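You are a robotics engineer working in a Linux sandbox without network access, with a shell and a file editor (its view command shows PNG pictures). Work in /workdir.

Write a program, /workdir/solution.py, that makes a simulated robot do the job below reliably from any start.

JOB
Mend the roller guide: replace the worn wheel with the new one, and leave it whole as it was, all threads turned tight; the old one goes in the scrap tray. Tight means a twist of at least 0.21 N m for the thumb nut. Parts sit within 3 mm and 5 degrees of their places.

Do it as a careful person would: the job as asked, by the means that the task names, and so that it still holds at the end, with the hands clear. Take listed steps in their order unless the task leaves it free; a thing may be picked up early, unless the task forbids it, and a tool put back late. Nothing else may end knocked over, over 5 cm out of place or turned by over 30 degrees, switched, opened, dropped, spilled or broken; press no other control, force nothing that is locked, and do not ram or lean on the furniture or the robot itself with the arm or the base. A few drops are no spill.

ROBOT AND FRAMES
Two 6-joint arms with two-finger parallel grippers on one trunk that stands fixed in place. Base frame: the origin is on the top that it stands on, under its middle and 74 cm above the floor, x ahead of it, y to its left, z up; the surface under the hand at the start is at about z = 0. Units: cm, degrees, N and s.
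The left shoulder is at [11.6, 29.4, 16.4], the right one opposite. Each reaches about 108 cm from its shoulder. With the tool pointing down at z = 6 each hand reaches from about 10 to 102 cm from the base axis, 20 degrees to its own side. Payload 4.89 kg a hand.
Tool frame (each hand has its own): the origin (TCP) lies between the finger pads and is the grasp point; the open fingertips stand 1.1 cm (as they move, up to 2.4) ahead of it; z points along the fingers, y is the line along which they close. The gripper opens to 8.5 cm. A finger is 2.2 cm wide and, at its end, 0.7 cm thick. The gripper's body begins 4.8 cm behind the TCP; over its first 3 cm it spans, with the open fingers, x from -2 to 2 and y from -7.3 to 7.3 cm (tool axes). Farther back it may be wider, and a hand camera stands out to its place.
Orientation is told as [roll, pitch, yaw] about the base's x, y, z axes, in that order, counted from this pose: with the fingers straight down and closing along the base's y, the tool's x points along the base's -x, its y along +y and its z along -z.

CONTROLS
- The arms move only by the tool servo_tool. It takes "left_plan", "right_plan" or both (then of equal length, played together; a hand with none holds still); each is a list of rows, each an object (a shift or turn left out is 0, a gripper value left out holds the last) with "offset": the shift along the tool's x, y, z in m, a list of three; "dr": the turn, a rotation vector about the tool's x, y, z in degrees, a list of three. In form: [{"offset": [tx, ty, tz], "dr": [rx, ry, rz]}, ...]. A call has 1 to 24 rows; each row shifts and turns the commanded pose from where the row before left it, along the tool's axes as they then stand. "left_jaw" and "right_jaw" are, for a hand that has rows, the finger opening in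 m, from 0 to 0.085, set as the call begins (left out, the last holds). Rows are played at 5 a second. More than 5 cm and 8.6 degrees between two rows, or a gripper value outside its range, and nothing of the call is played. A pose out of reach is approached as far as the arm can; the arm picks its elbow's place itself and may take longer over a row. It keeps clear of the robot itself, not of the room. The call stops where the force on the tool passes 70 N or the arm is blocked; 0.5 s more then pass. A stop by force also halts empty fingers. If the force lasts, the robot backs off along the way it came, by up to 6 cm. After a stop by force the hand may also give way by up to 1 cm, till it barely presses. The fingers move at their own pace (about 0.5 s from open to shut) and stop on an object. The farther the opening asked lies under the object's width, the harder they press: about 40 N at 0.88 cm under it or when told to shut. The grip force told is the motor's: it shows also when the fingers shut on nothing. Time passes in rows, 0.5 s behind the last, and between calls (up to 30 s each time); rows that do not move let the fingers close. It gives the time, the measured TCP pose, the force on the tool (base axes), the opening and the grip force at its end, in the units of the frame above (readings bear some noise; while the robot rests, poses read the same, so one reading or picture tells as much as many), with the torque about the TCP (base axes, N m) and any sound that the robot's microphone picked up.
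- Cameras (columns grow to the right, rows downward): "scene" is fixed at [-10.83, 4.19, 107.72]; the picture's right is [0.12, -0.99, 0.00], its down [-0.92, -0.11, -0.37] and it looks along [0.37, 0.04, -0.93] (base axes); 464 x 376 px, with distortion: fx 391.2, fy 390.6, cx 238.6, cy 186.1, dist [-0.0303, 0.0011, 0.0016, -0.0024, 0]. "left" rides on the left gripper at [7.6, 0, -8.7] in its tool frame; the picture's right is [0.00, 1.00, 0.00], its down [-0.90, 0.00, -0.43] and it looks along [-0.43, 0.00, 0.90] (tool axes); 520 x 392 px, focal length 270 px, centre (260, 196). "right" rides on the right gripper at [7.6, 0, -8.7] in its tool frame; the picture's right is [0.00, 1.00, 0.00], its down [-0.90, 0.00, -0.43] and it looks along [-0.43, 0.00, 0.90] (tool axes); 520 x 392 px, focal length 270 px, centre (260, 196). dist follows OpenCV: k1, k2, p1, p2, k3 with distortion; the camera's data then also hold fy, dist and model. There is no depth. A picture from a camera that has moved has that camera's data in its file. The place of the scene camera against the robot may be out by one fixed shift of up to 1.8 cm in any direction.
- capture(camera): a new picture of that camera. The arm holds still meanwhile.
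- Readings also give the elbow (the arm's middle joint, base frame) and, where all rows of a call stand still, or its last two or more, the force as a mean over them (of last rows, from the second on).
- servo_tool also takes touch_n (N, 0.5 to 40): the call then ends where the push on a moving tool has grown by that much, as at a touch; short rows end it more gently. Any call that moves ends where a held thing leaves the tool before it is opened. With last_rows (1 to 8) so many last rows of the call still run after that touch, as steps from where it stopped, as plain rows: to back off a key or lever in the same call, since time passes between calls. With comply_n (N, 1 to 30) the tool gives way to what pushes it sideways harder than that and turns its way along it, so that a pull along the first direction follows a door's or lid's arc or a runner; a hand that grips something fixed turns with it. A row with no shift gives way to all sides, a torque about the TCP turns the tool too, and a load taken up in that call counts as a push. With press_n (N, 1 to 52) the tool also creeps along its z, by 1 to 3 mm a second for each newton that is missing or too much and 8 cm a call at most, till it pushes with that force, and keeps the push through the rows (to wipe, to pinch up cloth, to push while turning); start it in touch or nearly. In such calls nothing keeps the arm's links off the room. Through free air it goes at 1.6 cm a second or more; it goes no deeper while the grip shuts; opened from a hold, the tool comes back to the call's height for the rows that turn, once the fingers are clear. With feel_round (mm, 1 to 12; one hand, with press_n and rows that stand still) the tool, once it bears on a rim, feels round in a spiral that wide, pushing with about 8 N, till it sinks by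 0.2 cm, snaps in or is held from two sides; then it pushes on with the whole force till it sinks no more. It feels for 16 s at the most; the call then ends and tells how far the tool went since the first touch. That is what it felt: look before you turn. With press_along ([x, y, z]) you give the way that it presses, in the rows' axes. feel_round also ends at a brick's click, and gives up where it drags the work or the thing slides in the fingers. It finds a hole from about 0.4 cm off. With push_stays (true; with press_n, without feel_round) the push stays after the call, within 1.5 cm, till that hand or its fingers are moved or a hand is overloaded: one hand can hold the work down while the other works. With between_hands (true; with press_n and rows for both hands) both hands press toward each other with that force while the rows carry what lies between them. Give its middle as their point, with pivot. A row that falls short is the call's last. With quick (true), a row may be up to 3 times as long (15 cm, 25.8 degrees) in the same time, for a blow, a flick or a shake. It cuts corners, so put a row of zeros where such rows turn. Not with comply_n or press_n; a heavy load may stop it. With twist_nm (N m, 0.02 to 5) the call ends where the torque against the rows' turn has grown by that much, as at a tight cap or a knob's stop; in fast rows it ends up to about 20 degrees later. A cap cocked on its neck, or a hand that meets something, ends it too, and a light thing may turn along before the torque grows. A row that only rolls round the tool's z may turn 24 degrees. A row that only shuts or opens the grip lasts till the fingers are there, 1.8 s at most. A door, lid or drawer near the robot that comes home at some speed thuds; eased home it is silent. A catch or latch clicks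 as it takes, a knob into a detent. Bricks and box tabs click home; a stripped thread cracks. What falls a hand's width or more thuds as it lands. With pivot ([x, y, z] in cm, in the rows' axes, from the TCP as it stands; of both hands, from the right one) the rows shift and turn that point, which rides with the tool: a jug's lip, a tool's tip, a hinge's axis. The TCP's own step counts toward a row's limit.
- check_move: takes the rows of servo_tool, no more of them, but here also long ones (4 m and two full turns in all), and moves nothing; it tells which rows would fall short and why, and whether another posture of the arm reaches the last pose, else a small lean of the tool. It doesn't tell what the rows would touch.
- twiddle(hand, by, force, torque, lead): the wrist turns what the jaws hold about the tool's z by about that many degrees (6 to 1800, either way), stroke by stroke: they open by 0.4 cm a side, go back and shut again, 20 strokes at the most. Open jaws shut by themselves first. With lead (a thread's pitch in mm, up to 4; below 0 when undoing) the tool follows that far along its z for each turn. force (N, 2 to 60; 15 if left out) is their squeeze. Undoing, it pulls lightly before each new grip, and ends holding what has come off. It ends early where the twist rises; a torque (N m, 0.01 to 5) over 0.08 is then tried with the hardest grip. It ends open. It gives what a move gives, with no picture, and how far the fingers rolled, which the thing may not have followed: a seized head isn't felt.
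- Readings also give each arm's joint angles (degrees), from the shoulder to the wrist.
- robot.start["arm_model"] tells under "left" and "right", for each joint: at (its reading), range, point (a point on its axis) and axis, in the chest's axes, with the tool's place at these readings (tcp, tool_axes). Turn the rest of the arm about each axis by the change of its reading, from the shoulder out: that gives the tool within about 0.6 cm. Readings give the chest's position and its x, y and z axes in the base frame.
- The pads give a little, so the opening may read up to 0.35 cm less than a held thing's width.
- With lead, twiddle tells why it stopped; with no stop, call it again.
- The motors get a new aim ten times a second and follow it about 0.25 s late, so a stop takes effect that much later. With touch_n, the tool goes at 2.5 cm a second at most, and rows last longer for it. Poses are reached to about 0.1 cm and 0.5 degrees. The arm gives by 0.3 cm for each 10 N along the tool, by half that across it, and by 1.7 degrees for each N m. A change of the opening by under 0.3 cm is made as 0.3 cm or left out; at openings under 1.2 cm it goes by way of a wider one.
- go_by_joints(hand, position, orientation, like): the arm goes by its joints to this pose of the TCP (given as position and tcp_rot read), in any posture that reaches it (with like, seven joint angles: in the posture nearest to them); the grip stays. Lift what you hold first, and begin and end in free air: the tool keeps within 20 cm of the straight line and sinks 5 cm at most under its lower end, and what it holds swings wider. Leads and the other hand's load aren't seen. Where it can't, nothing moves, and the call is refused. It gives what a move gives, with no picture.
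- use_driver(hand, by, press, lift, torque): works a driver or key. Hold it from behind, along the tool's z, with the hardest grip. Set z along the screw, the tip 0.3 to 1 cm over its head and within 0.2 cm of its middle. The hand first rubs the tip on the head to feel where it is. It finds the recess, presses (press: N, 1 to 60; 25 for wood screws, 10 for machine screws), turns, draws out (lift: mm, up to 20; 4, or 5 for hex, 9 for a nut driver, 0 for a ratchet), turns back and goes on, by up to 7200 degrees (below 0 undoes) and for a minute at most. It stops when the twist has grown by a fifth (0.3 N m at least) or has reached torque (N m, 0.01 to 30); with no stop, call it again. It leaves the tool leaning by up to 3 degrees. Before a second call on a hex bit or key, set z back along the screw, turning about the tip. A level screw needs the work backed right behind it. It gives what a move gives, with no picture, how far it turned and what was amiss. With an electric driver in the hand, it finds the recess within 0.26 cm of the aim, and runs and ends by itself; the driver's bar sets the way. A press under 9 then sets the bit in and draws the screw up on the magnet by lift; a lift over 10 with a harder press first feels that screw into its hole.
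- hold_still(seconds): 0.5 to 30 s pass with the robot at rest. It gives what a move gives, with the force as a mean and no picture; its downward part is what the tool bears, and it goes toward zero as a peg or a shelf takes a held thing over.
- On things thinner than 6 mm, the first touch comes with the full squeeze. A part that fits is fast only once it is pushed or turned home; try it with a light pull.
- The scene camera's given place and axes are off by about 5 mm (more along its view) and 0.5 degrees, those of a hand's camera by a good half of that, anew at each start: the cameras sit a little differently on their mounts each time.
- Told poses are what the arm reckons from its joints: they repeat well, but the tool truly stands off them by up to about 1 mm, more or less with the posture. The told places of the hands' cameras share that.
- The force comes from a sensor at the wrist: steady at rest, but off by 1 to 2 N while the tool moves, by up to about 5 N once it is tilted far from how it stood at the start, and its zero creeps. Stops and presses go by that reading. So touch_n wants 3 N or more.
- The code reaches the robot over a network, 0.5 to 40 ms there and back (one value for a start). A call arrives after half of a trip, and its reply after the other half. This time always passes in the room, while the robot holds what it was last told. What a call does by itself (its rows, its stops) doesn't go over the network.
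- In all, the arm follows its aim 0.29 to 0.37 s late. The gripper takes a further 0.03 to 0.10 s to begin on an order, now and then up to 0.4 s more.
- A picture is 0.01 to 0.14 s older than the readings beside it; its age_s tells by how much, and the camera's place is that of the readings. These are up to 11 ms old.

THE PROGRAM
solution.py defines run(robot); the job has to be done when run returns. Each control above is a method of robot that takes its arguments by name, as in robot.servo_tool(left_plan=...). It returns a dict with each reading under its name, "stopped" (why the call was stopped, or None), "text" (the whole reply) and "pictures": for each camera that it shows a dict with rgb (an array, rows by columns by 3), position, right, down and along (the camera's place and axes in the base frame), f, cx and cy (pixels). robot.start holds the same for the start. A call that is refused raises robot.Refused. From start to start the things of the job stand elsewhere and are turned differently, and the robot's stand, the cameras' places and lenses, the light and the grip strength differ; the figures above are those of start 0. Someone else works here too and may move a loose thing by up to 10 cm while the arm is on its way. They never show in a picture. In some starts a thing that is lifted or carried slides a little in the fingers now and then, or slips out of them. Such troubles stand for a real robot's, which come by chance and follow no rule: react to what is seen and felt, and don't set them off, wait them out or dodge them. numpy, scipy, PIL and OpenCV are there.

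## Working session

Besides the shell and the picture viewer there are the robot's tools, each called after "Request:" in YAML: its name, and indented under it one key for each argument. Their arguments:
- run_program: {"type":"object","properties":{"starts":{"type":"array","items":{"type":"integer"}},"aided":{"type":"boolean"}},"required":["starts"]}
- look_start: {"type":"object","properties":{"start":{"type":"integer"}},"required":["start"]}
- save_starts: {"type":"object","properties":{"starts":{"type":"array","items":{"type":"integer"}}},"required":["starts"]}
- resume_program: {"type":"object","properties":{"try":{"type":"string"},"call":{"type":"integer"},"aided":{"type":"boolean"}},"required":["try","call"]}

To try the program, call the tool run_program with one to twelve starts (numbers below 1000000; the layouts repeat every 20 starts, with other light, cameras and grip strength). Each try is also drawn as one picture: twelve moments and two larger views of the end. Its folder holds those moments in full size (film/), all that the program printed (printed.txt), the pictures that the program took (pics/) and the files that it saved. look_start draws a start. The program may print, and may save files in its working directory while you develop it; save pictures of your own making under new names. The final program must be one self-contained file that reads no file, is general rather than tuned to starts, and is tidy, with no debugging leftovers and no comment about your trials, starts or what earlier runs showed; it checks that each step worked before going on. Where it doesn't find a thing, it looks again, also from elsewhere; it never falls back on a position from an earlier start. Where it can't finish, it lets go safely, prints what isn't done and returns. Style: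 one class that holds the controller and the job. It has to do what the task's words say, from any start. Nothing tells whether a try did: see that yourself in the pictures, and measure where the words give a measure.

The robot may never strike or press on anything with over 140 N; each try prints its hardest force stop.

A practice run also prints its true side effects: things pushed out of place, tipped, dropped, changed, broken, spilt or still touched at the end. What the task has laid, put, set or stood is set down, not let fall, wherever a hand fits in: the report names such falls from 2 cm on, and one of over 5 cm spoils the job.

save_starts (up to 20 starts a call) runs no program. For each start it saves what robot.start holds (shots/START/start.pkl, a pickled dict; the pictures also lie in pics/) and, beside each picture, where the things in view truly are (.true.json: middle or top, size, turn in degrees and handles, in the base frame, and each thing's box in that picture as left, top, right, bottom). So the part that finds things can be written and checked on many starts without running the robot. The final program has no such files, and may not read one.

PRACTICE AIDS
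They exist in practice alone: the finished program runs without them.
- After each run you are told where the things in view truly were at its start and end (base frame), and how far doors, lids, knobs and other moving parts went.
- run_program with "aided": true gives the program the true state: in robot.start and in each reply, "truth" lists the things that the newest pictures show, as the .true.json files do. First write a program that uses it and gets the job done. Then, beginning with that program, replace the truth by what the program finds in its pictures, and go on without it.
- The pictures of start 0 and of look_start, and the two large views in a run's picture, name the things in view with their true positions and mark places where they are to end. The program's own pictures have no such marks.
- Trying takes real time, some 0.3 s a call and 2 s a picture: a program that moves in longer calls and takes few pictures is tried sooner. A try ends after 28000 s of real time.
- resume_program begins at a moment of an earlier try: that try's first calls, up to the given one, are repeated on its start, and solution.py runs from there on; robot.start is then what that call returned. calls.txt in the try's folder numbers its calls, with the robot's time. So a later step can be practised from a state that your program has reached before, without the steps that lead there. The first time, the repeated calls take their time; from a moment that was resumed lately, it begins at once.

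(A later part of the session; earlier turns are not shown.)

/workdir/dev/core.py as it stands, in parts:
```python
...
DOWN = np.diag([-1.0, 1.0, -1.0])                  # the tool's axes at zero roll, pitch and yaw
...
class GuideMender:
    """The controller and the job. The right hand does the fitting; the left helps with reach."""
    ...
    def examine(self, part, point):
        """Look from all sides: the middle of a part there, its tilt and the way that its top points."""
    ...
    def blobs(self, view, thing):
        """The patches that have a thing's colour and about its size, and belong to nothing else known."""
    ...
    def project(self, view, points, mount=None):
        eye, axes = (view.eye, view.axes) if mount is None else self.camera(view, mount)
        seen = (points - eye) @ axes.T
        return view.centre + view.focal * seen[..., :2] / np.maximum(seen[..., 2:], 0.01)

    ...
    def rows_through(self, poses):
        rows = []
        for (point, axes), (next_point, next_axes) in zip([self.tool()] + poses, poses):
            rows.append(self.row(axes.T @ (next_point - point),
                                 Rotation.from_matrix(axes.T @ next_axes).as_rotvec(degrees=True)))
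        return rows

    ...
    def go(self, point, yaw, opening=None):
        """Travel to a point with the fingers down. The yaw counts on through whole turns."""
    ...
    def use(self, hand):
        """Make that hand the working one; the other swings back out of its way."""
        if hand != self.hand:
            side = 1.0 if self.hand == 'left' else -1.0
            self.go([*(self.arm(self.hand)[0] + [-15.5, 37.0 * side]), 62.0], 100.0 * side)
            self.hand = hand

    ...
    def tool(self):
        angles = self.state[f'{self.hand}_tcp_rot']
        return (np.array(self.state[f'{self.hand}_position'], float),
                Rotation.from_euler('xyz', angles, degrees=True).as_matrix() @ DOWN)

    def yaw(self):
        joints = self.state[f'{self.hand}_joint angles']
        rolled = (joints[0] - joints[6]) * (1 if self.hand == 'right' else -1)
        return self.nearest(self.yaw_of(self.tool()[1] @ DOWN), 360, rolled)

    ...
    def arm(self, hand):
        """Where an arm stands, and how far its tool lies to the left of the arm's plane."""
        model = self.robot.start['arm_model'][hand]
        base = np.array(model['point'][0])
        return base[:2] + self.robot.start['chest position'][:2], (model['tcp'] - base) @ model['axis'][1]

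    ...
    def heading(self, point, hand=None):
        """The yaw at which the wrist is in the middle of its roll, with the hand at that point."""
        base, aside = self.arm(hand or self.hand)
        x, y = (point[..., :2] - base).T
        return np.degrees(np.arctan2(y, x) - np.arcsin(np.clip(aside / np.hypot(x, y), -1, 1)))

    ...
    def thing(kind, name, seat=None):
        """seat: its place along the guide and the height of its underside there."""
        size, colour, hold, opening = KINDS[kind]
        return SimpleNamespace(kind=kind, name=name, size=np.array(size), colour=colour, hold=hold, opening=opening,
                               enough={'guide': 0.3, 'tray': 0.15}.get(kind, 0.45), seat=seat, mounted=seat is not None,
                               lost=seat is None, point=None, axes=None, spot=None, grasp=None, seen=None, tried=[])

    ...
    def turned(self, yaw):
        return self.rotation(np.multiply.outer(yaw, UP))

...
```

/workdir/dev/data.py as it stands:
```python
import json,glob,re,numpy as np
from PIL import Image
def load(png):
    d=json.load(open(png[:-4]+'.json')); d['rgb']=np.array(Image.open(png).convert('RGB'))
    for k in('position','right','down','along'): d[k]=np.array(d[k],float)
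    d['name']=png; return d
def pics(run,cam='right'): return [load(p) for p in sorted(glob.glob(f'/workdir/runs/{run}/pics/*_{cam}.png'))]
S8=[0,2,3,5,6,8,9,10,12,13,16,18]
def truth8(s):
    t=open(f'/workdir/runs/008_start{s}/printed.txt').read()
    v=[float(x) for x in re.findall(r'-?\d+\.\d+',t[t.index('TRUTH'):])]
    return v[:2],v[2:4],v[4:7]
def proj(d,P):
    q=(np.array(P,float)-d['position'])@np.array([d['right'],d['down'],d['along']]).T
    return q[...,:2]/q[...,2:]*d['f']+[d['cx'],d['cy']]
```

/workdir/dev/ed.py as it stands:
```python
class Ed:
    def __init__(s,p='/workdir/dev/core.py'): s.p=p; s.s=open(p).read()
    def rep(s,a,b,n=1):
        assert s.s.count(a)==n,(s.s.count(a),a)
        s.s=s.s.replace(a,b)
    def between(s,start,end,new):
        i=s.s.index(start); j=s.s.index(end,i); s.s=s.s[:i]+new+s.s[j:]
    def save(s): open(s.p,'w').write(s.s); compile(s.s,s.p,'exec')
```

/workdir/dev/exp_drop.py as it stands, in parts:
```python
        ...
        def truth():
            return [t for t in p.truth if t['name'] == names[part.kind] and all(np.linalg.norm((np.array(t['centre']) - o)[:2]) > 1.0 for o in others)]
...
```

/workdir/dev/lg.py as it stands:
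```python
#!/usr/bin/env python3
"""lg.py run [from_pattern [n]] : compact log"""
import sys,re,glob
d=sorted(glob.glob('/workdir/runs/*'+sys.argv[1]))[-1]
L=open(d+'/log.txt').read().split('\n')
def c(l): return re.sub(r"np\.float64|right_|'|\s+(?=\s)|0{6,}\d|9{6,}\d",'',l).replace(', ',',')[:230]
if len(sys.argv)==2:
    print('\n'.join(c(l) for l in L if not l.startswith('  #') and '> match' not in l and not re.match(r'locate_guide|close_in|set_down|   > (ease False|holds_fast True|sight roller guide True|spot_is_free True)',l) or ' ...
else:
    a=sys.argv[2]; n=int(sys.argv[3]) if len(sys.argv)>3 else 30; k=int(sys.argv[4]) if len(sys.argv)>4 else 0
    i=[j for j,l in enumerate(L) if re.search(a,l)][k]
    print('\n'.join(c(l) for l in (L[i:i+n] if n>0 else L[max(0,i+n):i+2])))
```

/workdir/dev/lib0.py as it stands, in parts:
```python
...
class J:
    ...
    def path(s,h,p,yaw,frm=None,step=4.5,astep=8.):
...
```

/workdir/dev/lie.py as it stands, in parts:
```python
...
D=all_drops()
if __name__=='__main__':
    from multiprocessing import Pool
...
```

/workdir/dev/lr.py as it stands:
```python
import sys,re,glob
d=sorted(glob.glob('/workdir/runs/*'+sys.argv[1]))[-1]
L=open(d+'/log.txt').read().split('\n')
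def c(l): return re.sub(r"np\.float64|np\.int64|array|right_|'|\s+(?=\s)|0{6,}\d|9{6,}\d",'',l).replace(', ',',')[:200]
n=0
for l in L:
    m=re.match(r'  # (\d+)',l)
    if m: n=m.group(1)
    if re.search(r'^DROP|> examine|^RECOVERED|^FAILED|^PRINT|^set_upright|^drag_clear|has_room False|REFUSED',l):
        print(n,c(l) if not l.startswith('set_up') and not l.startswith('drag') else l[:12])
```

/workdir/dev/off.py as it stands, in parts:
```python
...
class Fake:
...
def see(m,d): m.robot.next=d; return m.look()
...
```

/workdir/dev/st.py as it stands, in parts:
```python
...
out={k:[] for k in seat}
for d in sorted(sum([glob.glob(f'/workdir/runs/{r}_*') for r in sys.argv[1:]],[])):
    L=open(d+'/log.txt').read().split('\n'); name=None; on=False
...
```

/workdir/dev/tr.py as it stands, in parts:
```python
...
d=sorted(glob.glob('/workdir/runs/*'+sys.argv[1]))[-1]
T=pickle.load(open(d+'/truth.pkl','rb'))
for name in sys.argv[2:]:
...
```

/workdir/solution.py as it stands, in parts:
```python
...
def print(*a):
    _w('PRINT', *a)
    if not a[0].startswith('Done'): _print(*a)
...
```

```bash
cd /workdir; f(){ python dev/lr.py 015_start$1 | grep -v Done | sed 's/ \[[^]]*\] ((/ ((/; s/> examine//' | cut -c1-135; }; echo == 42; f 42 | tail -22; echo == 47; f 47 | tail -20
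```

```text
== 42
736   thumb nut 2 (([33.38,23.83,1.81]),90,230,4) TRUE [([33.1,23.5,1.5],90,-37.0)]
736 set_upright 
736 drag_clear t
759   thumb nut 2 (([33.38,23.82,1.84]),90,410,4) TRUE [([33.1,23.5,1.5],90,-37.0)]
759 set_upright 
759 drag_clear t
782   thumb nut 2 (([33.38,23.81,1.87]),90,410,4) TRUE [([33.1,23.5,1.5],90,-37.0)]
782 set_upright 
782 drag_clear t
805   thumb nut 2 (([33.37,23.81,1.82]),90,410,4) TRUE [([33.1,23.5,1.5],90,-37.0)]
805 set_upright 
805 drag_clear t
828   thumb nut 2 (([33.37,23.82,1.83]),90,240,4) TRUE [([33.1,23.5,1.5],90,-37.0)]
828 set_upright 
828 drag_clear t
851   thumb nut 2 (([33.38,23.82,1.86]),90,50,4) TRUE [([33.1,23.5,1.5],90,-37.0)]
851 set_upright 
851 drag_clear t
874   thumb nut 2 (([33.39,23.8 ,1.85]),90,230,4) TRUE [([33.1,23.5,1.5],90,-37.0)]
874 set_upright 
874 drag_clear t
881 PRINT Stopped: the thumb nut 2 cannot be stood upright. Not done: fit the thumb nut 2; fit the thumb nut 1; check the guide.
== 47
142   thumb nut 1 (([ 11.44,-13.98,1.79]),0,0,3) TRUE [([11.6,-14.0,1.2],0,100.0)]
196 DROP thumb nut 2 [27.85 18.71 17.52]
198 PRINT With the thumb nut 2: it slipped out of the fingers.
217   thumb nut 2 (([11.09,19.1 ,0.34]),180,0,4) TRUE [([11.3,19.0,1.2],180,-135.0)]
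217 set_upright 
257   thumb nut 2 (([10.75,11.64,1.86]),90,250,4) TRUE [([11.0,12.1,1.5],90,161.0)]
257 set_upright 
288   thumb nut 2 (([23.43,17.53,1.83]),90,370,4) TRUE [([23.0,17.4,1.5],90,-80.0)]
288 set_upright 
317   thumb nut 2 (([23.38,17.58,1.9 ]),90,0,4) TRUE [([23.0,17.6,1.5],90,-90.0)]
317 set_upright 
347   thumb nut 2 (([23.48,17.57,1.93]),90,0,4) TRUE [([23.2,17.5,1.5],90,-90.0)]
347 set_upright 
377   thumb nut 2 (([23.45,17.57,1.94]),90,0,4) TRUE [([23.1,17.5,1.5],90,-90.0)]
377 set_upright 
407   thumb nut 2 (([23.52,17.57,1.86]),90,0,4) TRUE [([23.2,17.5,1.5],90,-90.0)]
407 set_upright 
437   thumb nut 2 (([23.48,17.65,1.92]),90,0,4) TRUE [([23.1,17.6,1.5],90,-90.0)]
437 set_upright 
451 PRINT Stopped: the thumb nut 2 cannot be stood upright. Not done: take off the thumb nut 2; take off the tie bar; take off the uppe
```

```bash
cd /workdir; f(){ python dev/lr.py 015_start$1 | grep -v Done | sed 's/ \[[^]]*\] ((/ ((/; s/> examine//' | cut -c1-135; }; echo == 45; f 45 | grep -A12 'DROP worn'; echo == 49; f 49 | grep -A16 'DROP spacer' | tail -18; echo == 54; f 54 | tail -14 | head -8;  python dev/lg.py 015_start54 'does not get to its' -5 | cut -c1-260
```

```text
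== 45
636 DROP worn wheel [14.57 -2.54 17.4 ]
638 PRINT With the worn wheel: it slipped out of the fingers.
659   worn wheel (([16.32,6.16,1.57]),53,140,4) TRUE [([15.6,6.7,2.1],30,-145.0)]
659 set_upright 
659 drag_clear w
683   worn wheel (([15.36,5.49,1.09]),53,130,4) TRUE [([14.4,6.4,1.1],0,-144.0)]
683 set_upright 
683 drag_clear w
709   worn wheel (([9.66,6.21,1.37]),0,0,4) TRUE [([9.5,6.4,1.1],0,-144.0)]
751 DROP new wheel [15.35 16.8 17.56]
753 PRINT With the new wheel: it slipped out of the fingers.
775   new wheel [13.13 15.43 0. ] None TRUE [([15.7,16.3,1.1],0,-54.0),([12.8,11.6,1.1],0,-137.0)]
786   new wheel (([ 11.09,-11.72,2.39]),0,0,3) TRUE []
== 49
425 DROP spacer [28.96 -8.38 22.59]
427 PRINT With the spacer: it slipped out of the fingers.
449   spacer [28.16 -7.06 0. ] None TRUE [([28.9,-8.6,2.4],0,-116.0)]
462   spacer [26.84 8.92 0. ] None TRUE [([26.5,12.4,5.0],0,-90.0)]
474   spacer [29.19 10.13 0. ] None TRUE [([26.5,12.4,5.0],0,-90.0)]
487   spacer [27.09 26.77 0. ] None TRUE []
506   spacer [29.48 -3.34 0. ] None TRUE []
518   spacer [28.77 4.26 0. ] None TRUE []
532   spacer [23.75 25.27 0. ] None TRUE []
548   spacer [29.05 -8.99 0. ] None TRUE [([28.9,-8.6,2.4],0,-116.0)]
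561   spacer [26.4 2.81 0. ] None TRUE []
577   spacer [25.87 6.07 0. ] None TRUE []
595   spacer [26.39 -8.66 0. ] None TRUE [([28.9,-8.6,2.4],0,-116.0)]
610   spacer [26.43 18.79 0. ] None TRUE []
629   spacer [28.45 15.15 0. ] None TRUE [([26.5,12.4,5.0],0,-90.0)]
645   spacer [24.74 23.08 0. ] None TRUE []
658 PRINT With the spacer: the fingers did not get it.
== 54
682   spacer [26.62 -4.76 0. ] None TRUE []
719 DROP worn wheel [28.89 3.64 17.49]
721 PRINT With the worn wheel: it slipped out of the fingers.
744   worn wheel (([36.49,3.55,2.15]),90,130,4) TRUE [([36.2,3.7,2.6],127,-53.0)]
744 set_upright 
775   worn wheel (([ 33.51,-34.22,1.17]),0,0,3) TRUE [([33.5,-34.3,1.1],180,167.0)]
805 PRINT With the new wheel: the fingers did not get it.
821 PRINT With the new wheel: the hand does not get to its place.
 # 817 capture
 # 818 1257.5 r 2 [21.94,34.45,22.96] [-0.2,-0.1,116.4] F [-0.3,0.1,-0.1] T [0.0,-0.04,0.0] w 8.51 0.0 
 # 819 1259.8 r 12 [16.61,36.32,30.95] [0.1,0.1,56.7] F [0.2,0.1,0.0] T [0.01,0.02,-0.01] w 8.51 0.0 
 # 820 1260.7 r 4 [16.63,36.32,30.96] [0.1,0.1,56.8] F [0.2,-0.1,0.2] T [0.03,0.03,0.0] w 8.51 0.0 
 # 821 1261.5 r 1 [16.63,36.32,30.95] [0.1,0.1,56.8] F [0.24,0.0,0.12] T [0.02,0.04,-0.01] w 8.51 0.1 
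PRINT With the new wheel: the hand does not get to its place.
back_off 
```

```bash
cd /workdir; python dev/lg.py 015_start42 '# 736 ' 18 | grep -v match| cut -c1-130;  python dev/lg.py 015_start47 '# 288 ' 24 | grep -v match | cut -c1-200; python dev/lr.py 015_start45 | awk '$1>=775 && $1<1000' | cut -c1-150; python dev/lr.py 015_start49 | awk '$1>=658' | cut -c1-150 | head -8;
```

```text
 # 736 capture
 > resting_pose (90,50,(0.03298192327238167))
 > examine thumb nut 2 [33.4 23.98 0. ] (array([33.38,23.83,1.81]),90,230,4) TRUE [([33.1,23.5,1.5],90,-37.0)]
set_upright thumb nut 2 view 
drag_clear thumb nut 2 view 
 # 737 1132.9 r 24 {jaw: 0.015} [33.08,25.62,16.73] [-0.1,-0.1,104.0] F [-0.6,-0.6,0.2] T [0.06,-0.09,0.01] w 1.52 0.0 
 # 738 1135.6 r 10 {jaw: 0.015} [33.34,23.83,16.47] [-0.2,0.0,-180.0] F [-0.2,-0.3,-0.1] T [0.02,-0.01,0.0] w 1.52 0.0 
 # 739 1136.5 r 1 [33.34,23.83,16.45] [-0.2,-0.1,179.9] F [-0.17,-0.22,0.03] T [0.04,-0.01,-0.01] w 1.52 0.2 
 # 740 1141.4 r 24 {touch_n: 5} [33.35,23.89,6.92] [-0.1,-0.1,179.9] F [0.4,0.9,0.5] T [0.0,0.04,0.01] w 1.52 0.1 STOP 
 # 741 1142.7 r 3 {press_n: 4} [33.39,23.92,6.87] [0.0,-0.1,179.9] F [-0.08,1.67,2.93] T [-0.25,0.06,-0.03] w 1.47 0.0 
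 # 742 1146.7 r 17 {press_n: 4} [38.3,23.93,4.84] [-0.2,-0.1,179.9] F [-0.3,-0.7,0.7] T [0.06,-0.05,0.01] w 1.52 0.1 
 # 743 1148.4 r 5 [38.3,23.93,16.53] [-0.3,0.0,179.9] F [-0.9,-0.5,-0.7] T [0.04,-0.12,0.0] w 1.52 0.0 
 # 744 1151.2 r 11 {jaw: 0.085} [39.27,17.91,29.54] [-0.1,0.1,98.7] F [-0.6,-0.3,0.0] T [0.03,-0.07,0.01] w 8.51 0.1 
 # 745 1152.1 r 1 [39.25,17.93,29.5] [-0.1,0.0,98.8] F [-0.48,-0.31,-0.14] T [0.01,-0.05,0.01] w 8.51 0.1 
 # 746 capture
 # 747 1153.2 r 2 [34.59,18.03,25.92] [-0.1,0.0,101.4] F [-1.1,-1.1,0.2] T [0.15,-0.15,-0.01] w 8.51 0.0 
 # 748 1154.3 r 2 [34.52,18.09,17.46] [0.0,0.1,101.4] F [-0.1,-0.9,1.1] T [0.1,-0.04,0.02] w 8.51 0.0 
 # 749 1155.2 r 1 [34.53,18.09,17.47] [0.0,0.0,101.4] F [-0.3,-1.06,0.82] T [0.12,-0.06,0.01] w 8.51 0.1 
 # 288 capture
 > resting_pose (90,190,(0.022921978524643238))
 > examine thumb nut 2 [23.41 17.54 0. ] (array([23.43,17.53,1.83]),90,370,4) TRUE [([23.0,17.4,1.5],90,-80.0)]
set_upright thumb nut 2 view 
 # 289 check every row is in reach
 # 290 516.2 r 11 {jaw: 0.046} [23.44,17.6,16.49] [0.2,-0.3,10.0] F [-0.3,1.3,0.3] T [-0.2,-0.03,0.01] w 4.61 0.0 
 # 291 517.2 r 1 [23.46,17.59,16.49] [0.1,-0.3,10.0] F [-0.31,1.0,0.13] T [-0.2,-0.01,0.0] w 4.61 0.1 
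 # 292 522.7 r 24 {touch_n: 6} [23.48,17.61,4.76] [0.1,-0.3,10.0] F [-0.5,0.8,0.1] T [-0.14,-0.07,-0.01] w 4.61 0.1 
 # 293 524.1 r 3 {touch_n: 6} [23.48,17.6,3.25] [0.1,-0.3,10.0] F [-0.8,1.2,0.4] T [-0.19,-0.11,0.01] w 4.61 0.1 
 # 294 525.9 r 1 {jaw: (0.024)} [23.47,17.6,3.23] [0.1,-0.3,10.0] F [-0.57,1.12,0.49] T [-0.17,-0.06,0.01] w 3.08 24.4 
 # 295 528.7 r 10 {touch_n: 18} [23.44,17.6,8.23] [0.1,-0.3,10.0] F [-1.3,0.2,1.1] T [-0.05,-0.19,-0.01] w 3.08 23.8 
park 0.0 
 > choose_spot thumb nut 2 (array([23.5,17.5,0. ]),(0.023775013466561745))
 # 296 check every row is in reach
 # 297 530.0 r 2 [23.49,17.5,7.12] [0.0,0.4,0.0] F [-0.6,1.3,0.3] T [-0.2,-0.1,0.01] w 3.08 24.5 
 # 298 530.9 r 1 [23.49,17.52,7.12] [0.0,0.3,0.0] F [-0.47,0.96,0.5] T [-0.17,-0.05,0.01] w 3.08 24.6 
set_down 0.0 
 # 299 534.4 r 24 {touch_n: 4} [23.51,17.48,3.24] [0.0,0.3,0.0] F [-0.5,0.5,1.1] T [-0.08,-0.09,0.01] w 3.08 24.4 STOP 
 # 300 535.5 r 1 {jaw: 0.046} [23.52,17.48,3.24] [0.0,0.3,0.0] F [-0.29,0.57,0.55] T [-0.07,-0.02,0.0] w 4.56 0.0 
 # 301 536.6 r 2 [23.51,17.51,8.1] [0.0,0.3,0.0] F [-0.3,0.2,0.5] T [-0.06,-0.05,-0.02] w 4.56 0.0 
 # 302 540.3 r 14 {jaw: 0.085} [25.08,11.65,29.48] [0.0,0.1,106.2] F [-0.5,0.7,0.2] T [-0.14,-0.08,-0.02] w 8.52 0.0 
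 # 303 541.3 r 1 [25.07,11.66,29.47] [0.0,0.0,106.2] F [-0.48,0.71,0.33] T [-0.14,-0.08,-0.01] w 8.52 0.1 
 # 304 capture
 # 305 542.3 r 1 [25.02,11.94,29.43] [0.0,0.1,106.2] F [-0.9,0.4,0.3] T [-0.08,-0.12,0.0] w 8.52 0.0 
775  > examine new wheel [13.13 15.43 0. ] None TRUE [([15.7,16.3,1.1],0,-54.0),([12.8,11.6,1.1],0,-137.0)]
786  > examine new wheel [ 12.35 -13.29 0. ] (([ 11.09,-11.72,2.39]),0,0,3) TRUE []
786  > has_room False
786 set_upright 
815  > examine new wheel [ 30.88 -26.5 0. ] (([ 30.88,-27.28,1.59]),0,0,3) TRUE []
879 PRINT With the new wheel: it does not sit in its place.
916 PRINT With the new wheel: it does not sit in its place.
948 PRINT With the new wheel: it does not sit in its place.
987 PRINT Done: fit the new wheel.
658 PRINT With the spacer: the fingers did not get it.
679  > examine spacer [26.46 6.84 0. ] None TRUE []
692  > examine spacer [29.05 -8.34 0. ] (([28.33,-7.96,1.2 ]),0,0,2) TRUE [([28.9,-8.6,2.4],0,-116.0)]
692  > has_room False
692 set_upright 
692 drag_clear s
718  > examine spacer [ 31.4 -11.04 0. ] (([ 31.4 ,-11.06,1.12]),0,0,4) TRUE [([31.3,-11.1,1.1],90,86.0)]
718  > has_room False
```

```bash
cd /workdir; cat > dev/exp_reach.py <<'E'

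def run(robot):
    m = GuideMender(robot)
    for m.hand in ('left', 'right'):
        m.go([*m.tool()[0][:2], 42.0], m.yaw())
    for hand, other in (('right', 'left'), ('left', 'right')):
        m.hand = other; m.use(hand)
        m.go([35, 20, 30.0], m.heading(np.array([35, 20, 30.0])))
        print(hand)
        for x in (35, 30, 25, 20, 15, 10):
            line = []
            for y in (30, 34, 38, 42, 46):
                s = ''
                for z, turns in ((3, (0, 90, -90, 165)), (17.5, (0, 90, -90, 165))):
                    for t in turns:
                        p = np.array([x, y, z], float); yaw = m.heading(p) + t
                        mid = np.array([35, 25, z + 4.0])
                        poses = [(mid, m.turned(m.yaw() + (yaw - m.yaw()) / 2) @ DOWN), (mid, m.turned(yaw) @ DOWN), (p, m.turned(yaw) @ DOWN)]
                        r = robot.check_move(**{f'{hand}_plan': m.rows_through(poses)})['text']
                        s += '+' if 'every row is in reach' in r else 's' if 'itself' in r or 'own' in r else '.'
                        if s[-1] != '+': last = r
                    s += ' '
                line.append(s)
            print(x, '|'.join(line))
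        print(last[:400])
E
cat dev/core.py dev/exp_reach.py > solution.py; cat > dev/t10.py <<'E'
from off import *
import pickle,glob,json,sys
from PIL import Image
def load(run):
    P={}
    for f in sorted(glob.glob(run+'/pics/*.json')):
        if 'true' in f: continue
        d=json.load(open(f)); P[tuple(np.round(d['position'],2))]=(f,d)
    return P
E
cat dev/off.py; cat dev/t9.py | head -30
```

```text
import sys,pickle,time; sys.path.insert(0,'/workdir/dev')
from data import *
from core import *
np.set_printoptions(precision=2,suppress=True,linewidth=200)
class Fake:
    Refused=KeyboardInterrupt
    def __init__(s,n=0): s.start=pickle.load(open(f'/workdir/shots/{n}/start.pkl','rb')); s.next=None
    def capture(s,camera): return {'pictures':{camera:s.next}}
def see(m,d): m.robot.next=d; return m.look()
def calib(m,V):
    f=m.match(V,m.guide,[1,1,0,0,0,2],mount=[.4]*3+[.5]*3,reach=10); m.guide.point,m.guide.axes,m.mount['right']=f.point,f.axes,f.mount; return f
from drops import *
D=all_drops(); tiles=[]
for i in (9,33,85,122,147,131,22,88,150,89,138,86,116,135,144,21,99,106,19,130,46,12,55,64):
    d=D[i]; m=GuideMender(Fake(d.s)); m.mount['right']=d.mount; m.guide.point,m.guide.axes,m.guide.lost=d.gp,d.ga,False
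    m.things=[m.guide]+[t for t in m.rollers if t.seat[0]!=0]
    part=m.thing(d.kind,d.kind); row=[]
    for f in d.files[:2]:
        p=load(f); v=see(m,p); u=m.project(v,np.array(d.t['centre']))
        im=cv2.resize(p['rgb'],None,fx=3,fy=3,interpolation=cv2.INTER_CUBIC)
        for b in m.blobs(v,part): cv2.polylines(im,[np.int32(b.outline*3+1)],True,(255,255,0),1)
        row.append(cv2.getRectSubPix(im,(200,200),(float(u[0]*3),float(u[1]*3))))
    im=np.hstack(row); cv2.putText(im,f'{i} {d.kind} {d.t["tilt"]}',(2,12),0,0.45,(255,255,0),1); tiles.append(im)
Image.fromarray(np.vstack([np.hstack(tiles[i:i+4]) for i in range(0,len(tiles),4)])).save('m.png')
```

Request:
run_program:
  starts: [14]
  aided: true

```text
start 14: the program ran to its end; ended at 33 s after 493 calls; force stops 0; side effects: none; picture: runs/016_start14/film.png
truly, at the start (base frame, cm): wheel middle [26.5, 17.4, 3.0], turned -90.0 degrees; black spacer middle [26.5, 17.4, 5.0], turned -90.0 degrees; wheel middle [26.5, 17.4, 7.0], turned -90.0 degrees; wheel middle [17.5, 32.6, 1.1], turned -85.0 degrees; black spacer middle [26.5, 10.0, 5.0], turned -90.0 degrees; wheel middle [26.5, 10.0, 7.0], turned -90.0 degrees; wheel middle [26.5, 2.6, 3.0], turned -90.0 degrees; black spacer middle [26.5, 2.6, 5.0], turned -90.0 degrees; wheel middle [26.5, 2.6, 7.0], turned -90.0 degrees; tie bar middle [26.5, 10.0, 8.8], turned -90.0 degrees; thumb nut middle [26.5, 23.2, 10.6], turned -90.0 degrees; thumb nut middle [26.5, -3.2, 10.6], turned -90.0 degrees; worn wheel middle [26.5, 10.0, 3.0], turned -90.0 degrees; scrap top [30.1, -16.0, 0.4], turned -86.0 degrees; leaflet middle [54.6, 22.5, 13.3], turned -94.0 degrees; guide base middle [26.5, 10.0, 5.1], turned -90.0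 degrees
truly, at the end (base frame, cm): wheel middle [26.5, 17.4, 3.0], turned -90.0 degrees; black spacer middle [26.5, 17.4, 5.0], turned -90.0 degrees; wheel middle [26.5, 17.4, 7.0], turned -90.0 degrees; wheel middle [17.5, 32.6, 1.1], turned -85.0 degrees; black spacer middle [26.5, 10.0, 5.0], turned -90.0 degrees; wheel middle [26.5, 10.0, 7.0], turned -90.0 degrees; wheel middle [26.5, 2.6, 3.0], turned -90.0 degrees; black spacer middle [26.5, 2.6, 5.0], turned -90.0 degrees; wheel middle [26.5, 2.6, 7.0], turned -90.0 degrees; tie bar middle [26.5, 10.0, 8.8], turned -90.0 degrees; thumb nut middle [26.5, 23.2, 10.6], turned -90.0 degrees; thumb nut middle [26.5, -3.2, 10.6], turned -90.0 degrees; worn wheel middle [26.5, 10.0, 3.0], turned -90.0 degrees; scrap top [30.1, -16.0, 0.4], turned -86.0 degrees; leaflet middle [54.6, 22.5, 13.3], turned -94.0 degrees; guide base middle [26.5, 10.0, 5.1], turned -90.0 degrees
right
35 ++++ ++++ |++++ ++++ |++++ ++++ |++++ ++++ |.... .... 
30 ++++ ++++ |++++ ++++ |++++ ++++ |++.+ ++++ |++.+ .... 
25 ++++ ++++ |++++ ++++ |++++ ++++ |.... .+.. |.... .... 
20 ++++ ++++ |.+.. +++. |.+.. .... |.... .... |.... .... 
15 .++. +++. |.... .++. |.... .... |.... .... |.... .... 
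10 .... +... |.... .... |.... .... |.... .... |.... .... 
right hand would fall short: row 2, 3 (row 2: joint 6 at its end (1 is at the shoulder); short by 0.1 cm and 12.0 degrees; no clear posture reaches the last pose from here)
left
35 ++++ ++++ |+++. +++. |+++. +++. |+++. +++. |+++. +++. 
30 ++++ ++++ |+++. +++. |.... +++. |.... +++. |.... +++. 
25 .... ++++ |.... +++. |.... +... |.... +... |.... +... 
20 .... +..+ |.... +... |.... .... |.... .... |.... .... 
15 .... .... |.... .... |.... .... |.... .... |.... .... 
10 .... .... |.... .... |.... .... |.... .... |.... .... 
left hand would fall short: row 2, 3 (row 2: joint 6 at its end (1 is at the shoulder); short by 0.2 cm and 130.0 degrees; no clear posture reaches the last pose from here)
```

View /workdir/runs/014_start34/film.png

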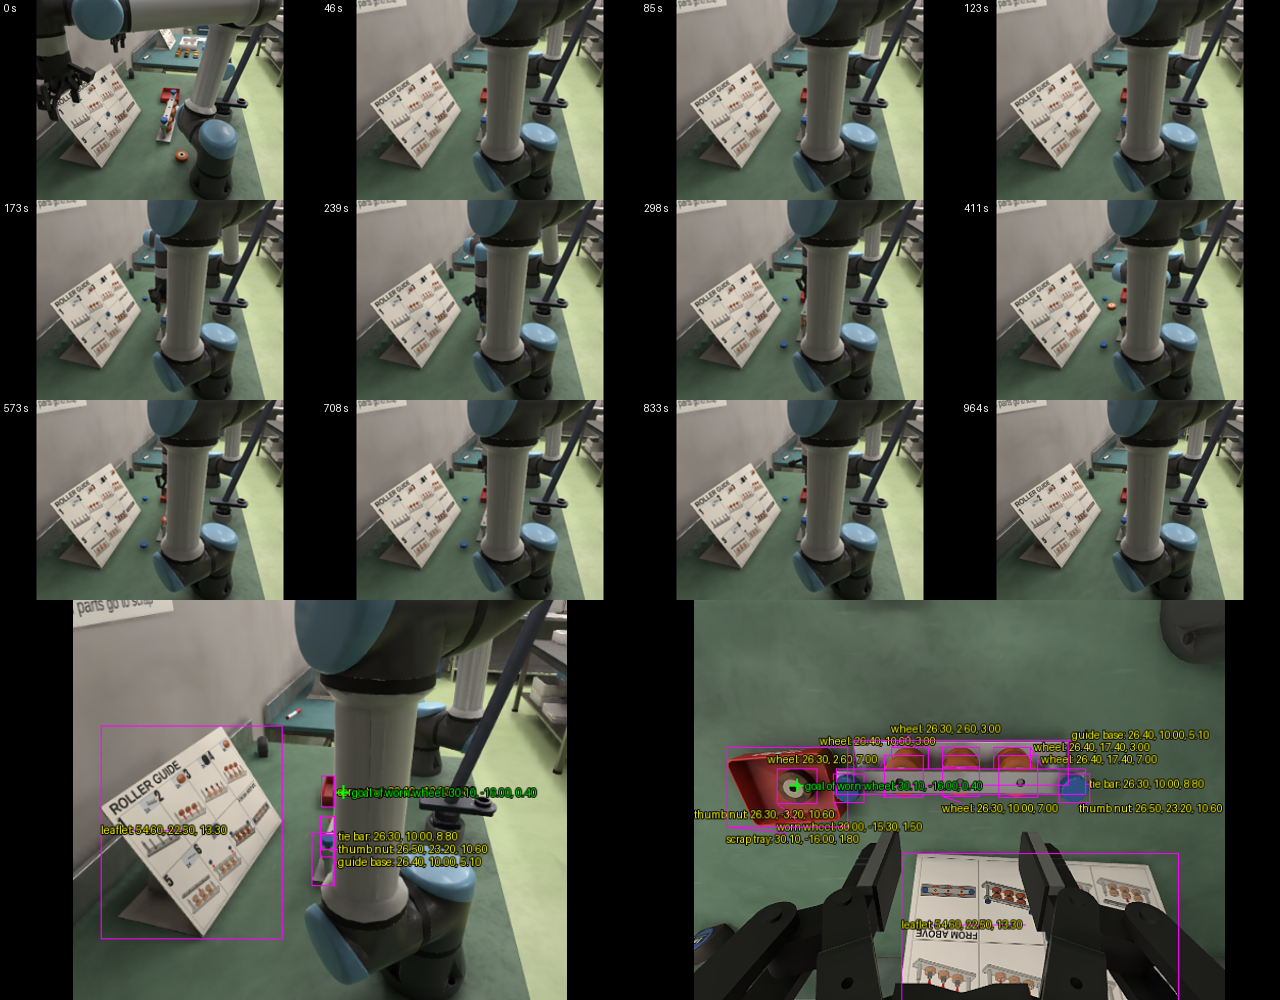

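```bash
cd /workdir; cat > /tmp/e4.py <<'E'
import sys; sys.path.insert(0,'/workdir/dev')
from ed import Ed
e=Ed()
e.rep('''            self.go([*(self.arm(self.hand)[0] + [-15.5, 37.0 * side]), 62.0], 100.0 * side)
''','''            self.go([*(self.arm(self.hand)[0] + [-33.0, 12.0 * side]), 62.0], 150.0 * side)
''')
e.save()
E
python /tmp/e4.py; sed -i "s/print(hand)$/print(hand, m.state[other+'_joint angles'], m.state[other+'_elbow'], m.state[other+'_position'])/; s/print(last\[:400\])/pass/" dev/exp_reach.py; cat dev/core.py dev/exp_reach.py > solution.py
```

```text
(no output)
```

Request:
run_program:
  starts: [14]
  aided: true

```text
start 14: the program crashed; ended at 11 s after 7 calls; force stops 0; side effects: none; picture: runs/017_start14/film.png
truly, at the start (base frame, cm): wheel middle [26.5, 17.4, 3.0], turned -90.0 degrees; black spacer middle [26.5, 17.4, 5.0], turned -90.0 degrees; wheel middle [26.5, 17.4, 7.0], turned -90.0 degrees; wheel middle [17.5, 32.6, 1.1], turned -85.0 degrees; black spacer middle [26.5, 10.0, 5.0], turned -90.0 degrees; wheel middle [26.5, 10.0, 7.0], turned -90.0 degrees; wheel middle [26.5, 2.6, 3.0], turned -90.0 degrees; black spacer middle [26.5, 2.6, 5.0], turned -90.0 degrees; wheel middle [26.5, 2.6, 7.0], turned -90.0 degrees; tie bar middle [26.5, 10.0, 8.8], turned -90.0 degrees; thumb nut middle [26.5, 23.2, 10.6], turned -90.0 degrees; thumb nut middle [26.5, -3.2, 10.6], turned -90.0 degrees; worn wheel middle [26.5, 10.0, 3.0], turned -90.0 degrees; scrap top [30.1, -16.0, 0.4], turned -86.0 degrees; leaflet middle [54.6, 22.5, 13.3], turned -94.0 degrees; guide base middle [26.5, 10.0, 5.1], turned -90.0 degrees
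truly, at the end (base frame, cm): wheel middle [26.5, 17.4, 3.0], turned -90.0 degrees; black spacer middle [26.5, 17.4, 5.0], turned -90.0 degrees; wheel middle [26.5, 17.4, 7.0], turned -90.0 degrees; wheel middle [17.5, 32.6, 1.1], turned -85.0 degrees; black spacer middle [26.5, 10.0, 5.0], turned -90.0 degrees; wheel middle [26.5, 10.0, 7.0], turned -90.0 degrees; wheel middle [26.5, 2.6, 3.0], turned -90.0 degrees; black spacer middle [26.5, 2.6, 5.0], turned -90.0 degrees; wheel middle [26.5, 2.6, 7.0], turned -90.0 degrees; tie bar middle [26.5, 10.0, 8.8], turned -90.0 degrees; thumb nut middle [26.5, 23.2, 10.6], turned -90.0 degrees; thumb nut middle [26.5, -3.2, 10.6], turned -90.0 degrees; worn wheel middle [26.5, 10.0, 3.0], turned -90.0 degrees; scrap top [30.1, -16.0, 0.4], turned -86.0 degrees; guide base middle [26.5, 10.0, 5.1], turned -90.0 degrees; leaflet middle [54.6, 22.5, 13.3], turned -94.0 degrees
Traceback (most recent call last):
  File "solution.py", line 1236, in run
    m.hand = other; m.use(hand)
                    ~~~~~^^^^^^
  File "solution.py", line 1131, in use
    self.go([*(self.arm(self.hand)[0] + [-33.0, 12.0 * side]), 62.0], 150.0 * side)
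    ~~~~~~~^^^^^^^^^^^^^^^^^^^^^^^^^^^^^^^^^^^^^^^^^^^^^^^^^^^^^^^^^^^^^^^^^^^^^^^^
  File "solution.py", line 1118, in go
    raise self.Mishap('the hand does not get to its place')
<run_path>.Mishap: the hand does not get to its place
```

```bash
cd /workdir; cut -c1-250 runs/017_start14/calls.txt | tail -4; python - <<'E'
import pickle
s=pickle.load(open('/workdir/shots/14/start.pkl','rb'))
print(s['left_joint angles'],s['left_position'])
m=s['arm_model']['left']; print(m['range'],m['point'],m['axis'])
E
cat > dev/exp_park.py <<'E'

def run(robot):
    m = GuideMender(robot)
    for m.hand in ('left', 'right'):
        m.go([*m.tool()[0][:2], 42.0], m.yaw())
    m.hand = 'left'
    for a, r, z in ((112, 40, 62), (125, 40, 62), (140, 40, 62), (150, 40, 62), (160, 40, 62), (170, 40, 62)):
        p = np.array([*(m.arm('left')[0] + r * np.array([np.cos(np.radians(a)), np.sin(np.radians(a))])), z])
        try: m.go(p, m.heading(p))
        except m.Mishap: print('short')
        print(a, p.round(), m.state['left_position'], m.state['left_joint angles'], m.state['left_elbow'], [l for l in m.state['text'].split('\n') if 'short' in l or 'clear' in l])
E
cat dev/core.py dev/exp_park.py > solution.py
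```

```text
4 3.7 s servo_tool
5 9.1 s servo_tool
6 10.0 s servo_tool
7 10.8 s servo_tool
[-15.2, -16.2, 0.0, 99.2, 83.0, 90.0, -15.2] [45.27, 38.76, 37.76]
[[-170.0, 170.0], [-95.0, 112.0], [0.0, 0.0], [2.0, 164.0], [-66.0, 273.0], [-170.0, 170.0], [-175.0, 175.0]] [[6.0, 42.0, 0.0], [9.61, 28.68, 0.0], [9.61, 28.68, 0.0], [-5.26, 38.22, 40.82], [32.29, 48.4, 45.58], [35.61, 36.14, 45.58], [45.26, 38.76, 35.58]] [[0.0, 0.0, -1.0], [-0.2614, 0.9652, 0.0], [0.0, 0.0, 0.0], [-0.2614, 0.9652, 0.0], [0.2614, -0.9652, 0.0], [0.9652, 0.2614, -0.0002], [0.0003, -0.0004, 1.0]]
```

Request:
run_program:
  starts: [14]
  aided: true

```text
start 14: the program ran to its end; ended at 19 s after 16 calls; force stops 0; side effects: none; picture: runs/018_start14/film.png
truly, at the start (base frame, cm): wheel middle [26.5, 17.4, 3.0], turned -90.0 degrees; black spacer middle [26.5, 17.4, 5.0], turned -90.0 degrees; wheel middle [26.5, 17.4, 7.0], turned -90.0 degrees; wheel middle [17.5, 32.6, 1.1], turned -85.0 degrees; black spacer middle [26.5, 10.0, 5.0], turned -90.0 degrees; wheel middle [26.5, 10.0, 7.0], turned -90.0 degrees; wheel middle [26.5, 2.6, 3.0], turned -90.0 degrees; black spacer middle [26.5, 2.6, 5.0], turned -90.0 degrees; wheel middle [26.5, 2.6, 7.0], turned -90.0 degrees; tie bar middle [26.5, 10.0, 8.8], turned -90.0 degrees; thumb nut middle [26.5, 23.2, 10.6], turned -90.0 degrees; thumb nut middle [26.5, -3.2, 10.6], turned -90.0 degrees; worn wheel middle [26.5, 10.0, 3.0], turned -90.0 degrees; scrap top [30.1, -16.0, 0.4], turned -86.0 degrees; leaflet middle [54.6, 22.5, 13.3], turned -94.0 degrees; guide base middle [26.5, 10.0, 5.1], turned -90.0 degrees
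truly, at the end (base frame, cm): wheel middle [26.5, 17.4, 3.0], turned -90.0 degrees; black spacer middle [26.5, 17.4, 5.0], turned -90.0 degrees; wheel middle [26.5, 17.4, 7.0], turned -90.0 degrees; wheel middle [17.5, 32.6, 1.1], turned -85.0 degrees; black spacer middle [26.5, 10.0, 5.0], turned -90.0 degrees; wheel middle [26.5, 10.0, 7.0], turned -90.0 degrees; wheel middle [26.5, 2.6, 3.0], turned -90.0 degrees; black spacer middle [26.5, 2.6, 5.0], turned -90.0 degrees; wheel middle [26.5, 2.6, 7.0], turned -90.0 degrees; tie bar middle [26.5, 10.0, 8.8], turned -90.0 degrees; thumb nut middle [26.5, 23.2, 10.6], turned -90.0 degrees; thumb nut middle [26.5, -3.2, 10.6], turned -90.0 degrees; worn wheel middle [26.5, 10.0, 3.0], turned -90.0 degrees; scrap top [30.1, -16.0, 0.4], turned -86.0 degrees; guide base middle [26.5, 10.0, 5.1], turned -90.0 degrees; leaflet middle [54.6, 22.5, 13.3], turned -94.0 degrees
112 [-9. 79. 62.] [-8.93, 79.09, 62.08] [-131.5, -0.5, 0.0, 46.2, 45.7, 90.0, 0.1] [6.81, 42.21, 58.9] []
125 [-17.  75.  62.] [-16.94, 74.82, 61.97] [-144.5, -0.5, 0.0, 46.4, 45.9, 90.1, 0.1] [6.7, 42.41, 58.91] []
140 [-25.  68.  62.] [-24.65, 67.76, 61.96] [-159.7, -0.6, 0.0, 46.5, 45.9, 89.8, -0.1] [6.68, 42.52, 58.9] []
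150 [-29.  62.  62.] [-28.68, 61.98, 62.0] [-169.6, -0.6, 0.0, 46.5, 46.0, 90.0, -0.2] [6.59, 42.61, 58.9] []
short
160 [-32.  56.  62.] [-28.74, 61.91, 62.01] [-169.7, -0.6, 0.0, 46.5, 46.0, 90.0, -0.3] [6.59, 42.61, 58.9] []
short
170 [-33.  49.  62.] [-28.74, 61.91, 62.01] [-169.7, -0.6, 0.0, 46.5, 46.0, 90.0, 0.2] [6.59, 42.61, 58.9] []
```

```bash
cd /workdir; cat > /tmp/e4.py <<'E'
import sys; sys.path.insert(0,'/workdir/dev')
from ed import Ed
e=Ed()
e.rep('''            side = 1.0 if self.hand == 'left' else -1.0
            self.go([*(self.arm(self.hand)[0] + [-33.0, 12.0 * side]), 62.0], 150.0 * side)
''','''            base = self.arm(self.hand)[0]
            rest = np.array([*(base + [-33.0, 23.0 * np.sign(base[1])]), 62.0])
            self.go(rest, self.heading(rest))
''')
e.save()
E
python /tmp/e4.py; cat dev/core.py dev/exp_reach.py > solution.py
```

```text
(no output)
```

Request:
run_program:
  starts: [14]
  aided: true

```text
start 14: the program ran to its end; ended at 36 s after 495 calls; force stops 0; side effects: none; picture: runs/019_start14/film.png
truly, at the start (base frame, cm): wheel middle [26.5, 17.4, 3.0], turned -90.0 degrees; black spacer middle [26.5, 17.4, 5.0], turned -90.0 degrees; wheel middle [26.5, 17.4, 7.0], turned -90.0 degrees; wheel middle [17.5, 32.6, 1.1], turned -85.0 degrees; black spacer middle [26.5, 10.0, 5.0], turned -90.0 degrees; wheel middle [26.5, 10.0, 7.0], turned -90.0 degrees; wheel middle [26.5, 2.6, 3.0], turned -90.0 degrees; black spacer middle [26.5, 2.6, 5.0], turned -90.0 degrees; wheel middle [26.5, 2.6, 7.0], turned -90.0 degrees; tie bar middle [26.5, 10.0, 8.8], turned -90.0 degrees; thumb nut middle [26.5, 23.2, 10.6], turned -90.0 degrees; thumb nut middle [26.5, -3.2, 10.6], turned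 -90.0 degrees; worn wheel middle [26.5, 10.0, 3.0], turned -90.0 degrees; scrap top [30.1, -16.0, 0.4], turned -86.0 degrees; leaflet middle [54.6, 22.5, 13.3], turned -94.0 degrees; guide base middle [26.5, 10.0, 5.1], turned -90.0 degrees
truly, at the end (base frame, cm): wheel middle [26.5, 17.4, 3.0], turned -90.0 degrees; black spacer middle [26.5, 17.4, 5.0], turned -90.0 degrees; wheel middle [26.5, 17.4, 7.0], turned -90.0 degrees; wheel middle [17.5, 32.6, 1.1], turned -85.0 degrees; black spacer middle [26.5, 10.0, 5.0], turned -90.0 degrees; wheel middle [26.5, 10.0, 7.0], turned -90.0 degrees; wheel middle [26.5, 2.6, 3.0], turned -90.0 degrees; black spacer middle [26.5, 2.6, 5.0], turned -90.0 degrees; wheel middle [26.5, 2.6, 7.0], turned -90.0 degrees; tie bar middle [26.5, 10.0, 8.8], turned -90.0 degrees; thumb nut middle [26.5, 23.2, 10.6], turned -90.0 degrees; thumb nut middle [26.5, -3.2, 10.6], turned -90.0 degrees; worn wheel middle [26.5, 10.0, 3.0], turned -90.0 degrees; scrap top [30.1, -16.0, 0.4], turned -86.0 degrees; leaflet middle [54.6, 22.5, 13.3], turned -94.0 degrees; guide base middle [26.5, 10.0, 5.1], turned -90.0 degrees
right [-164.6, -0.5, 0.0, 46.4, 46.2, 89.9, -0.1] [6.51, 42.61, 58.9] [-27.0, 65.02, 61.98]
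35 ++++ ++++ |++++ ++++ |++++ ++++ |++++ ++++ |.... .... 
30 ++++ ++++ |++++ ++++ |++++ ++++ |++++ ++++ |++++ .... 
25 ++++ ++++ |++++ ++++ |++++ ++++ |++++ ++++ |+++. .... 
20 ++++ ++++ |.+.. +++. |.+.. .++. |.+.. .++. |.+.. .+.. 
15 .++. +++. |.... .++. |.... .+.. |.... .+.. |.... .... 
10 .... +++. |.... .... |.... .... |.... .... |.... .... 
left [-163.9, -0.5, 0.0, 46.8, 46.3, 90.5, 0.7] [6.6, -42.6, 58.91] [-26.76, -65.21, 61.79]
35 ++++ ++++ |+++. +++. |+++. +++. |+++. +++. |+++. +++. 
30 ++++ ++++ |+++. +++. |.... +++. |.... +++. |.... +++. 
25 .... ++++ |.... +++. |.... +... |.... +... |.... +... 
20 .... +..+ |.... +... |.... .... |.... .... |.... .... 
15 .... .... |.... .... |.... .... |.... .... |.... .... 
10 .... .... |.... .... |.... .... |.... .... |.... ....
```

```bash
cd /workdir/dev; cat data.py | head -30; cat > t10.py <<'E'
from off import *
import glob,json,cv2
def exams(runs):
    for run in sorted(sum([glob.glob(f'/workdir/runs/{r}_*') for r in runs],[])):
        try: E=pickle.load(open(run+'/exam.pkl','rb'))
        except FileNotFoundError: continue
        T=pickle.load(open(run+'/truth.pkl','rb'))
        F=sorted(f for f in glob.glob(run+'/pics/*.png') if 'scene' not in f and not f.split('/')[-1].startswith('000'))
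        assert len(F)==len(T),(len(F),len(T))
        k=0
        for kind,point,cams,hand,mount,near,others in E:
            if not cams: continue
            while [t[5] for t in T[k:k+len(cams)]]!=cams: k+=1
            yield SimpleNamespace(run=run[14:],n=T[k][0],kind=kind,point=point,files=F[k:k+len(cams)],hand=hand,mount=mount,near=near,others=others)
            k+=1
def load(f):
    d=json.load(open(f[:-4]+'.json')); d['rgb']=np.array(Image.open(f).convert('RGB')); return d
def redo(x):
    m=GuideMender(Fake(0)); m.mount=x.mount; m.hand=x.hand; m.things=x.others; m.guide=x.others[0]
    part=m.thing(x.kind,x.kind); V=[see(m,load(f)) for f in x.files]
    m.use=lambda h:None; m.views_of=lambda p,h:V
    return m,part,V
if __name__=='__main__':
    tiles=[]; seen=set()
    for x in exams(['013','014','015']):
        if x.kind!='spacer' or len(x.near)!=1 or x.near[0][0][2]>3: continue
        key=(x.run,tuple(x.near[0][0]))
        if key in seen: continue
        seen.add(key)
        m,part,V=redo(x); lie=m.examine(part,x.point); c,t,y=x.near[0]
        ok=lie and (lie.tilt==0)==(t in (0,180))
        print(x.run,x.n,c,t,y,'->',lie and (lie.middle,lie.tilt,lie.way,len(lie.views)),'' if ok else 'WRONG')
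        if not ok:
            row=[]
            for v in V:
                u=m.project(v,np.array(c)); im=cv2.resize(v.rgb.astype(np.uint8),None,fx=3,fy=3,interpolation=cv2.INTER_CUBIC)
                for b in m.blobs(v,part): cv2.polylines(im,[np.int32(b.outline*3+1)],True,(255,255,0),1)
                row.append(cv2.getRectSubPix(im,(150,150),(float(u[0]*3),float(u[1]*3))))
            while len(row)<4: row.append(0*row[0])
            im=np.hstack(row); cv2.putText(im,f'{x.run} {x.n} {t}',(2,12),0,0.45,(255,255,0),1); tiles.append(im)
    if len(tiles)%2: tiles.append(0*tiles[0])
    Image.fromarray(np.vstack([np.hstack(tiles[i:i+2]) for i in range(0,len(tiles),2)])).save('m.png')
E
python t10.py
```

```text
import json,glob,re,numpy as np
from PIL import Image
def load(png):
    d=json.load(open(png[:-4]+'.json')); d['rgb']=np.array(Image.open(png).convert('RGB'))
    for k in('position','right','down','along'): d[k]=np.array(d[k],float)
    d['name']=png; return d
def pics(run,cam='right'): return [load(p) for p in sorted(glob.glob(f'/workdir/runs/{run}/pics/*_{cam}.png'))]
S8=[0,2,3,5,6,8,9,10,12,13,16,18]
def truth8(s):
    t=open(f'/workdir/runs/008_start{s}/printed.txt').read()
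    v=[float(x) for x in re.findall(r'-?\d+\.\d+',t[t.index('TRUTH'):])]
    return v[:2],v[2:4],v[4:7]
def proj(d,P):
    q=(np.array(P,float)-d['position'])@np.array([d['right'],d['down'],d['along']]).T
    return q[...,:2]/q[...,2:]*d['f']+[d['cx'],d['cy']]Traceback (most recent call last):
  File "/workdir/dev/t10.py", line 25, in <module>
    for x in exams(['013','014','015']):
             ~~~~~^^^^^^^^^^^^^^^^^^^^^
  File "/workdir/dev/t10.py", line 13, in exams
    while [t[5] for t in T[k:k+len(cams)]]!=cams: k+=1
          ^^^^^^^^^^^^^^^^^^^^^^^^^^^^^^^^^^^^^^
ValueError: The truth value of an array with more than one element is ambiguous. Use a.any() or a.all()
```

```bash
cd /workdir/dev; sed -i 's/while \[t\[5\] for t in T\[k:k+len(cams)\]\]!=cams: k+=1/while not np.array_equal([t[5] for t in T[k:k+len(cams)]],cams): k+=1/; /^def load(f):/,+1d' t10.py; python t10.py
```

```text
013_start0 933 [22.2, 9.3, 1.1] 90 -94.0 -> None WRONG
013_start0 1040 [30.4, -20.3, 0.9] 0 -82.0 -> None WRONG
013_start0 1114 [14.3, 10.8, 1.1] 90 172.0 -> None WRONG
013_start0 1154 [31.2, -20.4, 0.9] 0 106.0 -> None WRONG
013_start13 896 [31.1, 4.0, 0.9] 0 139.0 -> None WRONG
013_start13 957 [31.2, 4.5, 0.9] 0 140.0 -> None WRONG
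013_start13 985 [31.2, 4.2, 0.9] 0 138.0 -> (array([30.98,  4.36,  0.48]), 0, 0, 3) 
013_start13 1495 [31.0, 5.2, 0.9] 0 139.0 -> None WRONG
013_start13 1522 [30.9, 5.3, 0.9] 0 141.0 -> None WRONG
013_start2 1383 [27.0, 1.5, 1.1] 90 -89.0 -> None WRONG
013_start2 1430 [12.0, -6.7, 0.9] 0 -109.0 -> None WRONG
014_start36 333 [30.5, 16.6, 0.9] 0 -97.0 -> (array([30.58, 16.58,  1.19]), 0, 0, 4) 
015_start40 484 [20.5, -7.5, 0.9] 0 -89.0 -> (array([20.69, -7.56,  1.03]), 0, 0, 4) 
015_start45 607 [21.0, -21.5, 1.1] 90 -178.0 -> None WRONG
015_start45 1026 [22.3, -18.2, 1.1] 90 146.0 -> None WRONG
015_start45 1061 [32.9, -30.3, 0.9] 180 98.0 -> None WRONG
015_start49 439 [28.9, -8.6, 2.4] 0 -116.0 -> None WRONG
015_start49 707 [31.3, -11.1, 1.1] 90 86.0 -> None WRONG
015_start49 757 [34.7, -10.9, 1.1] 90 90.0 -> None WRONG
```

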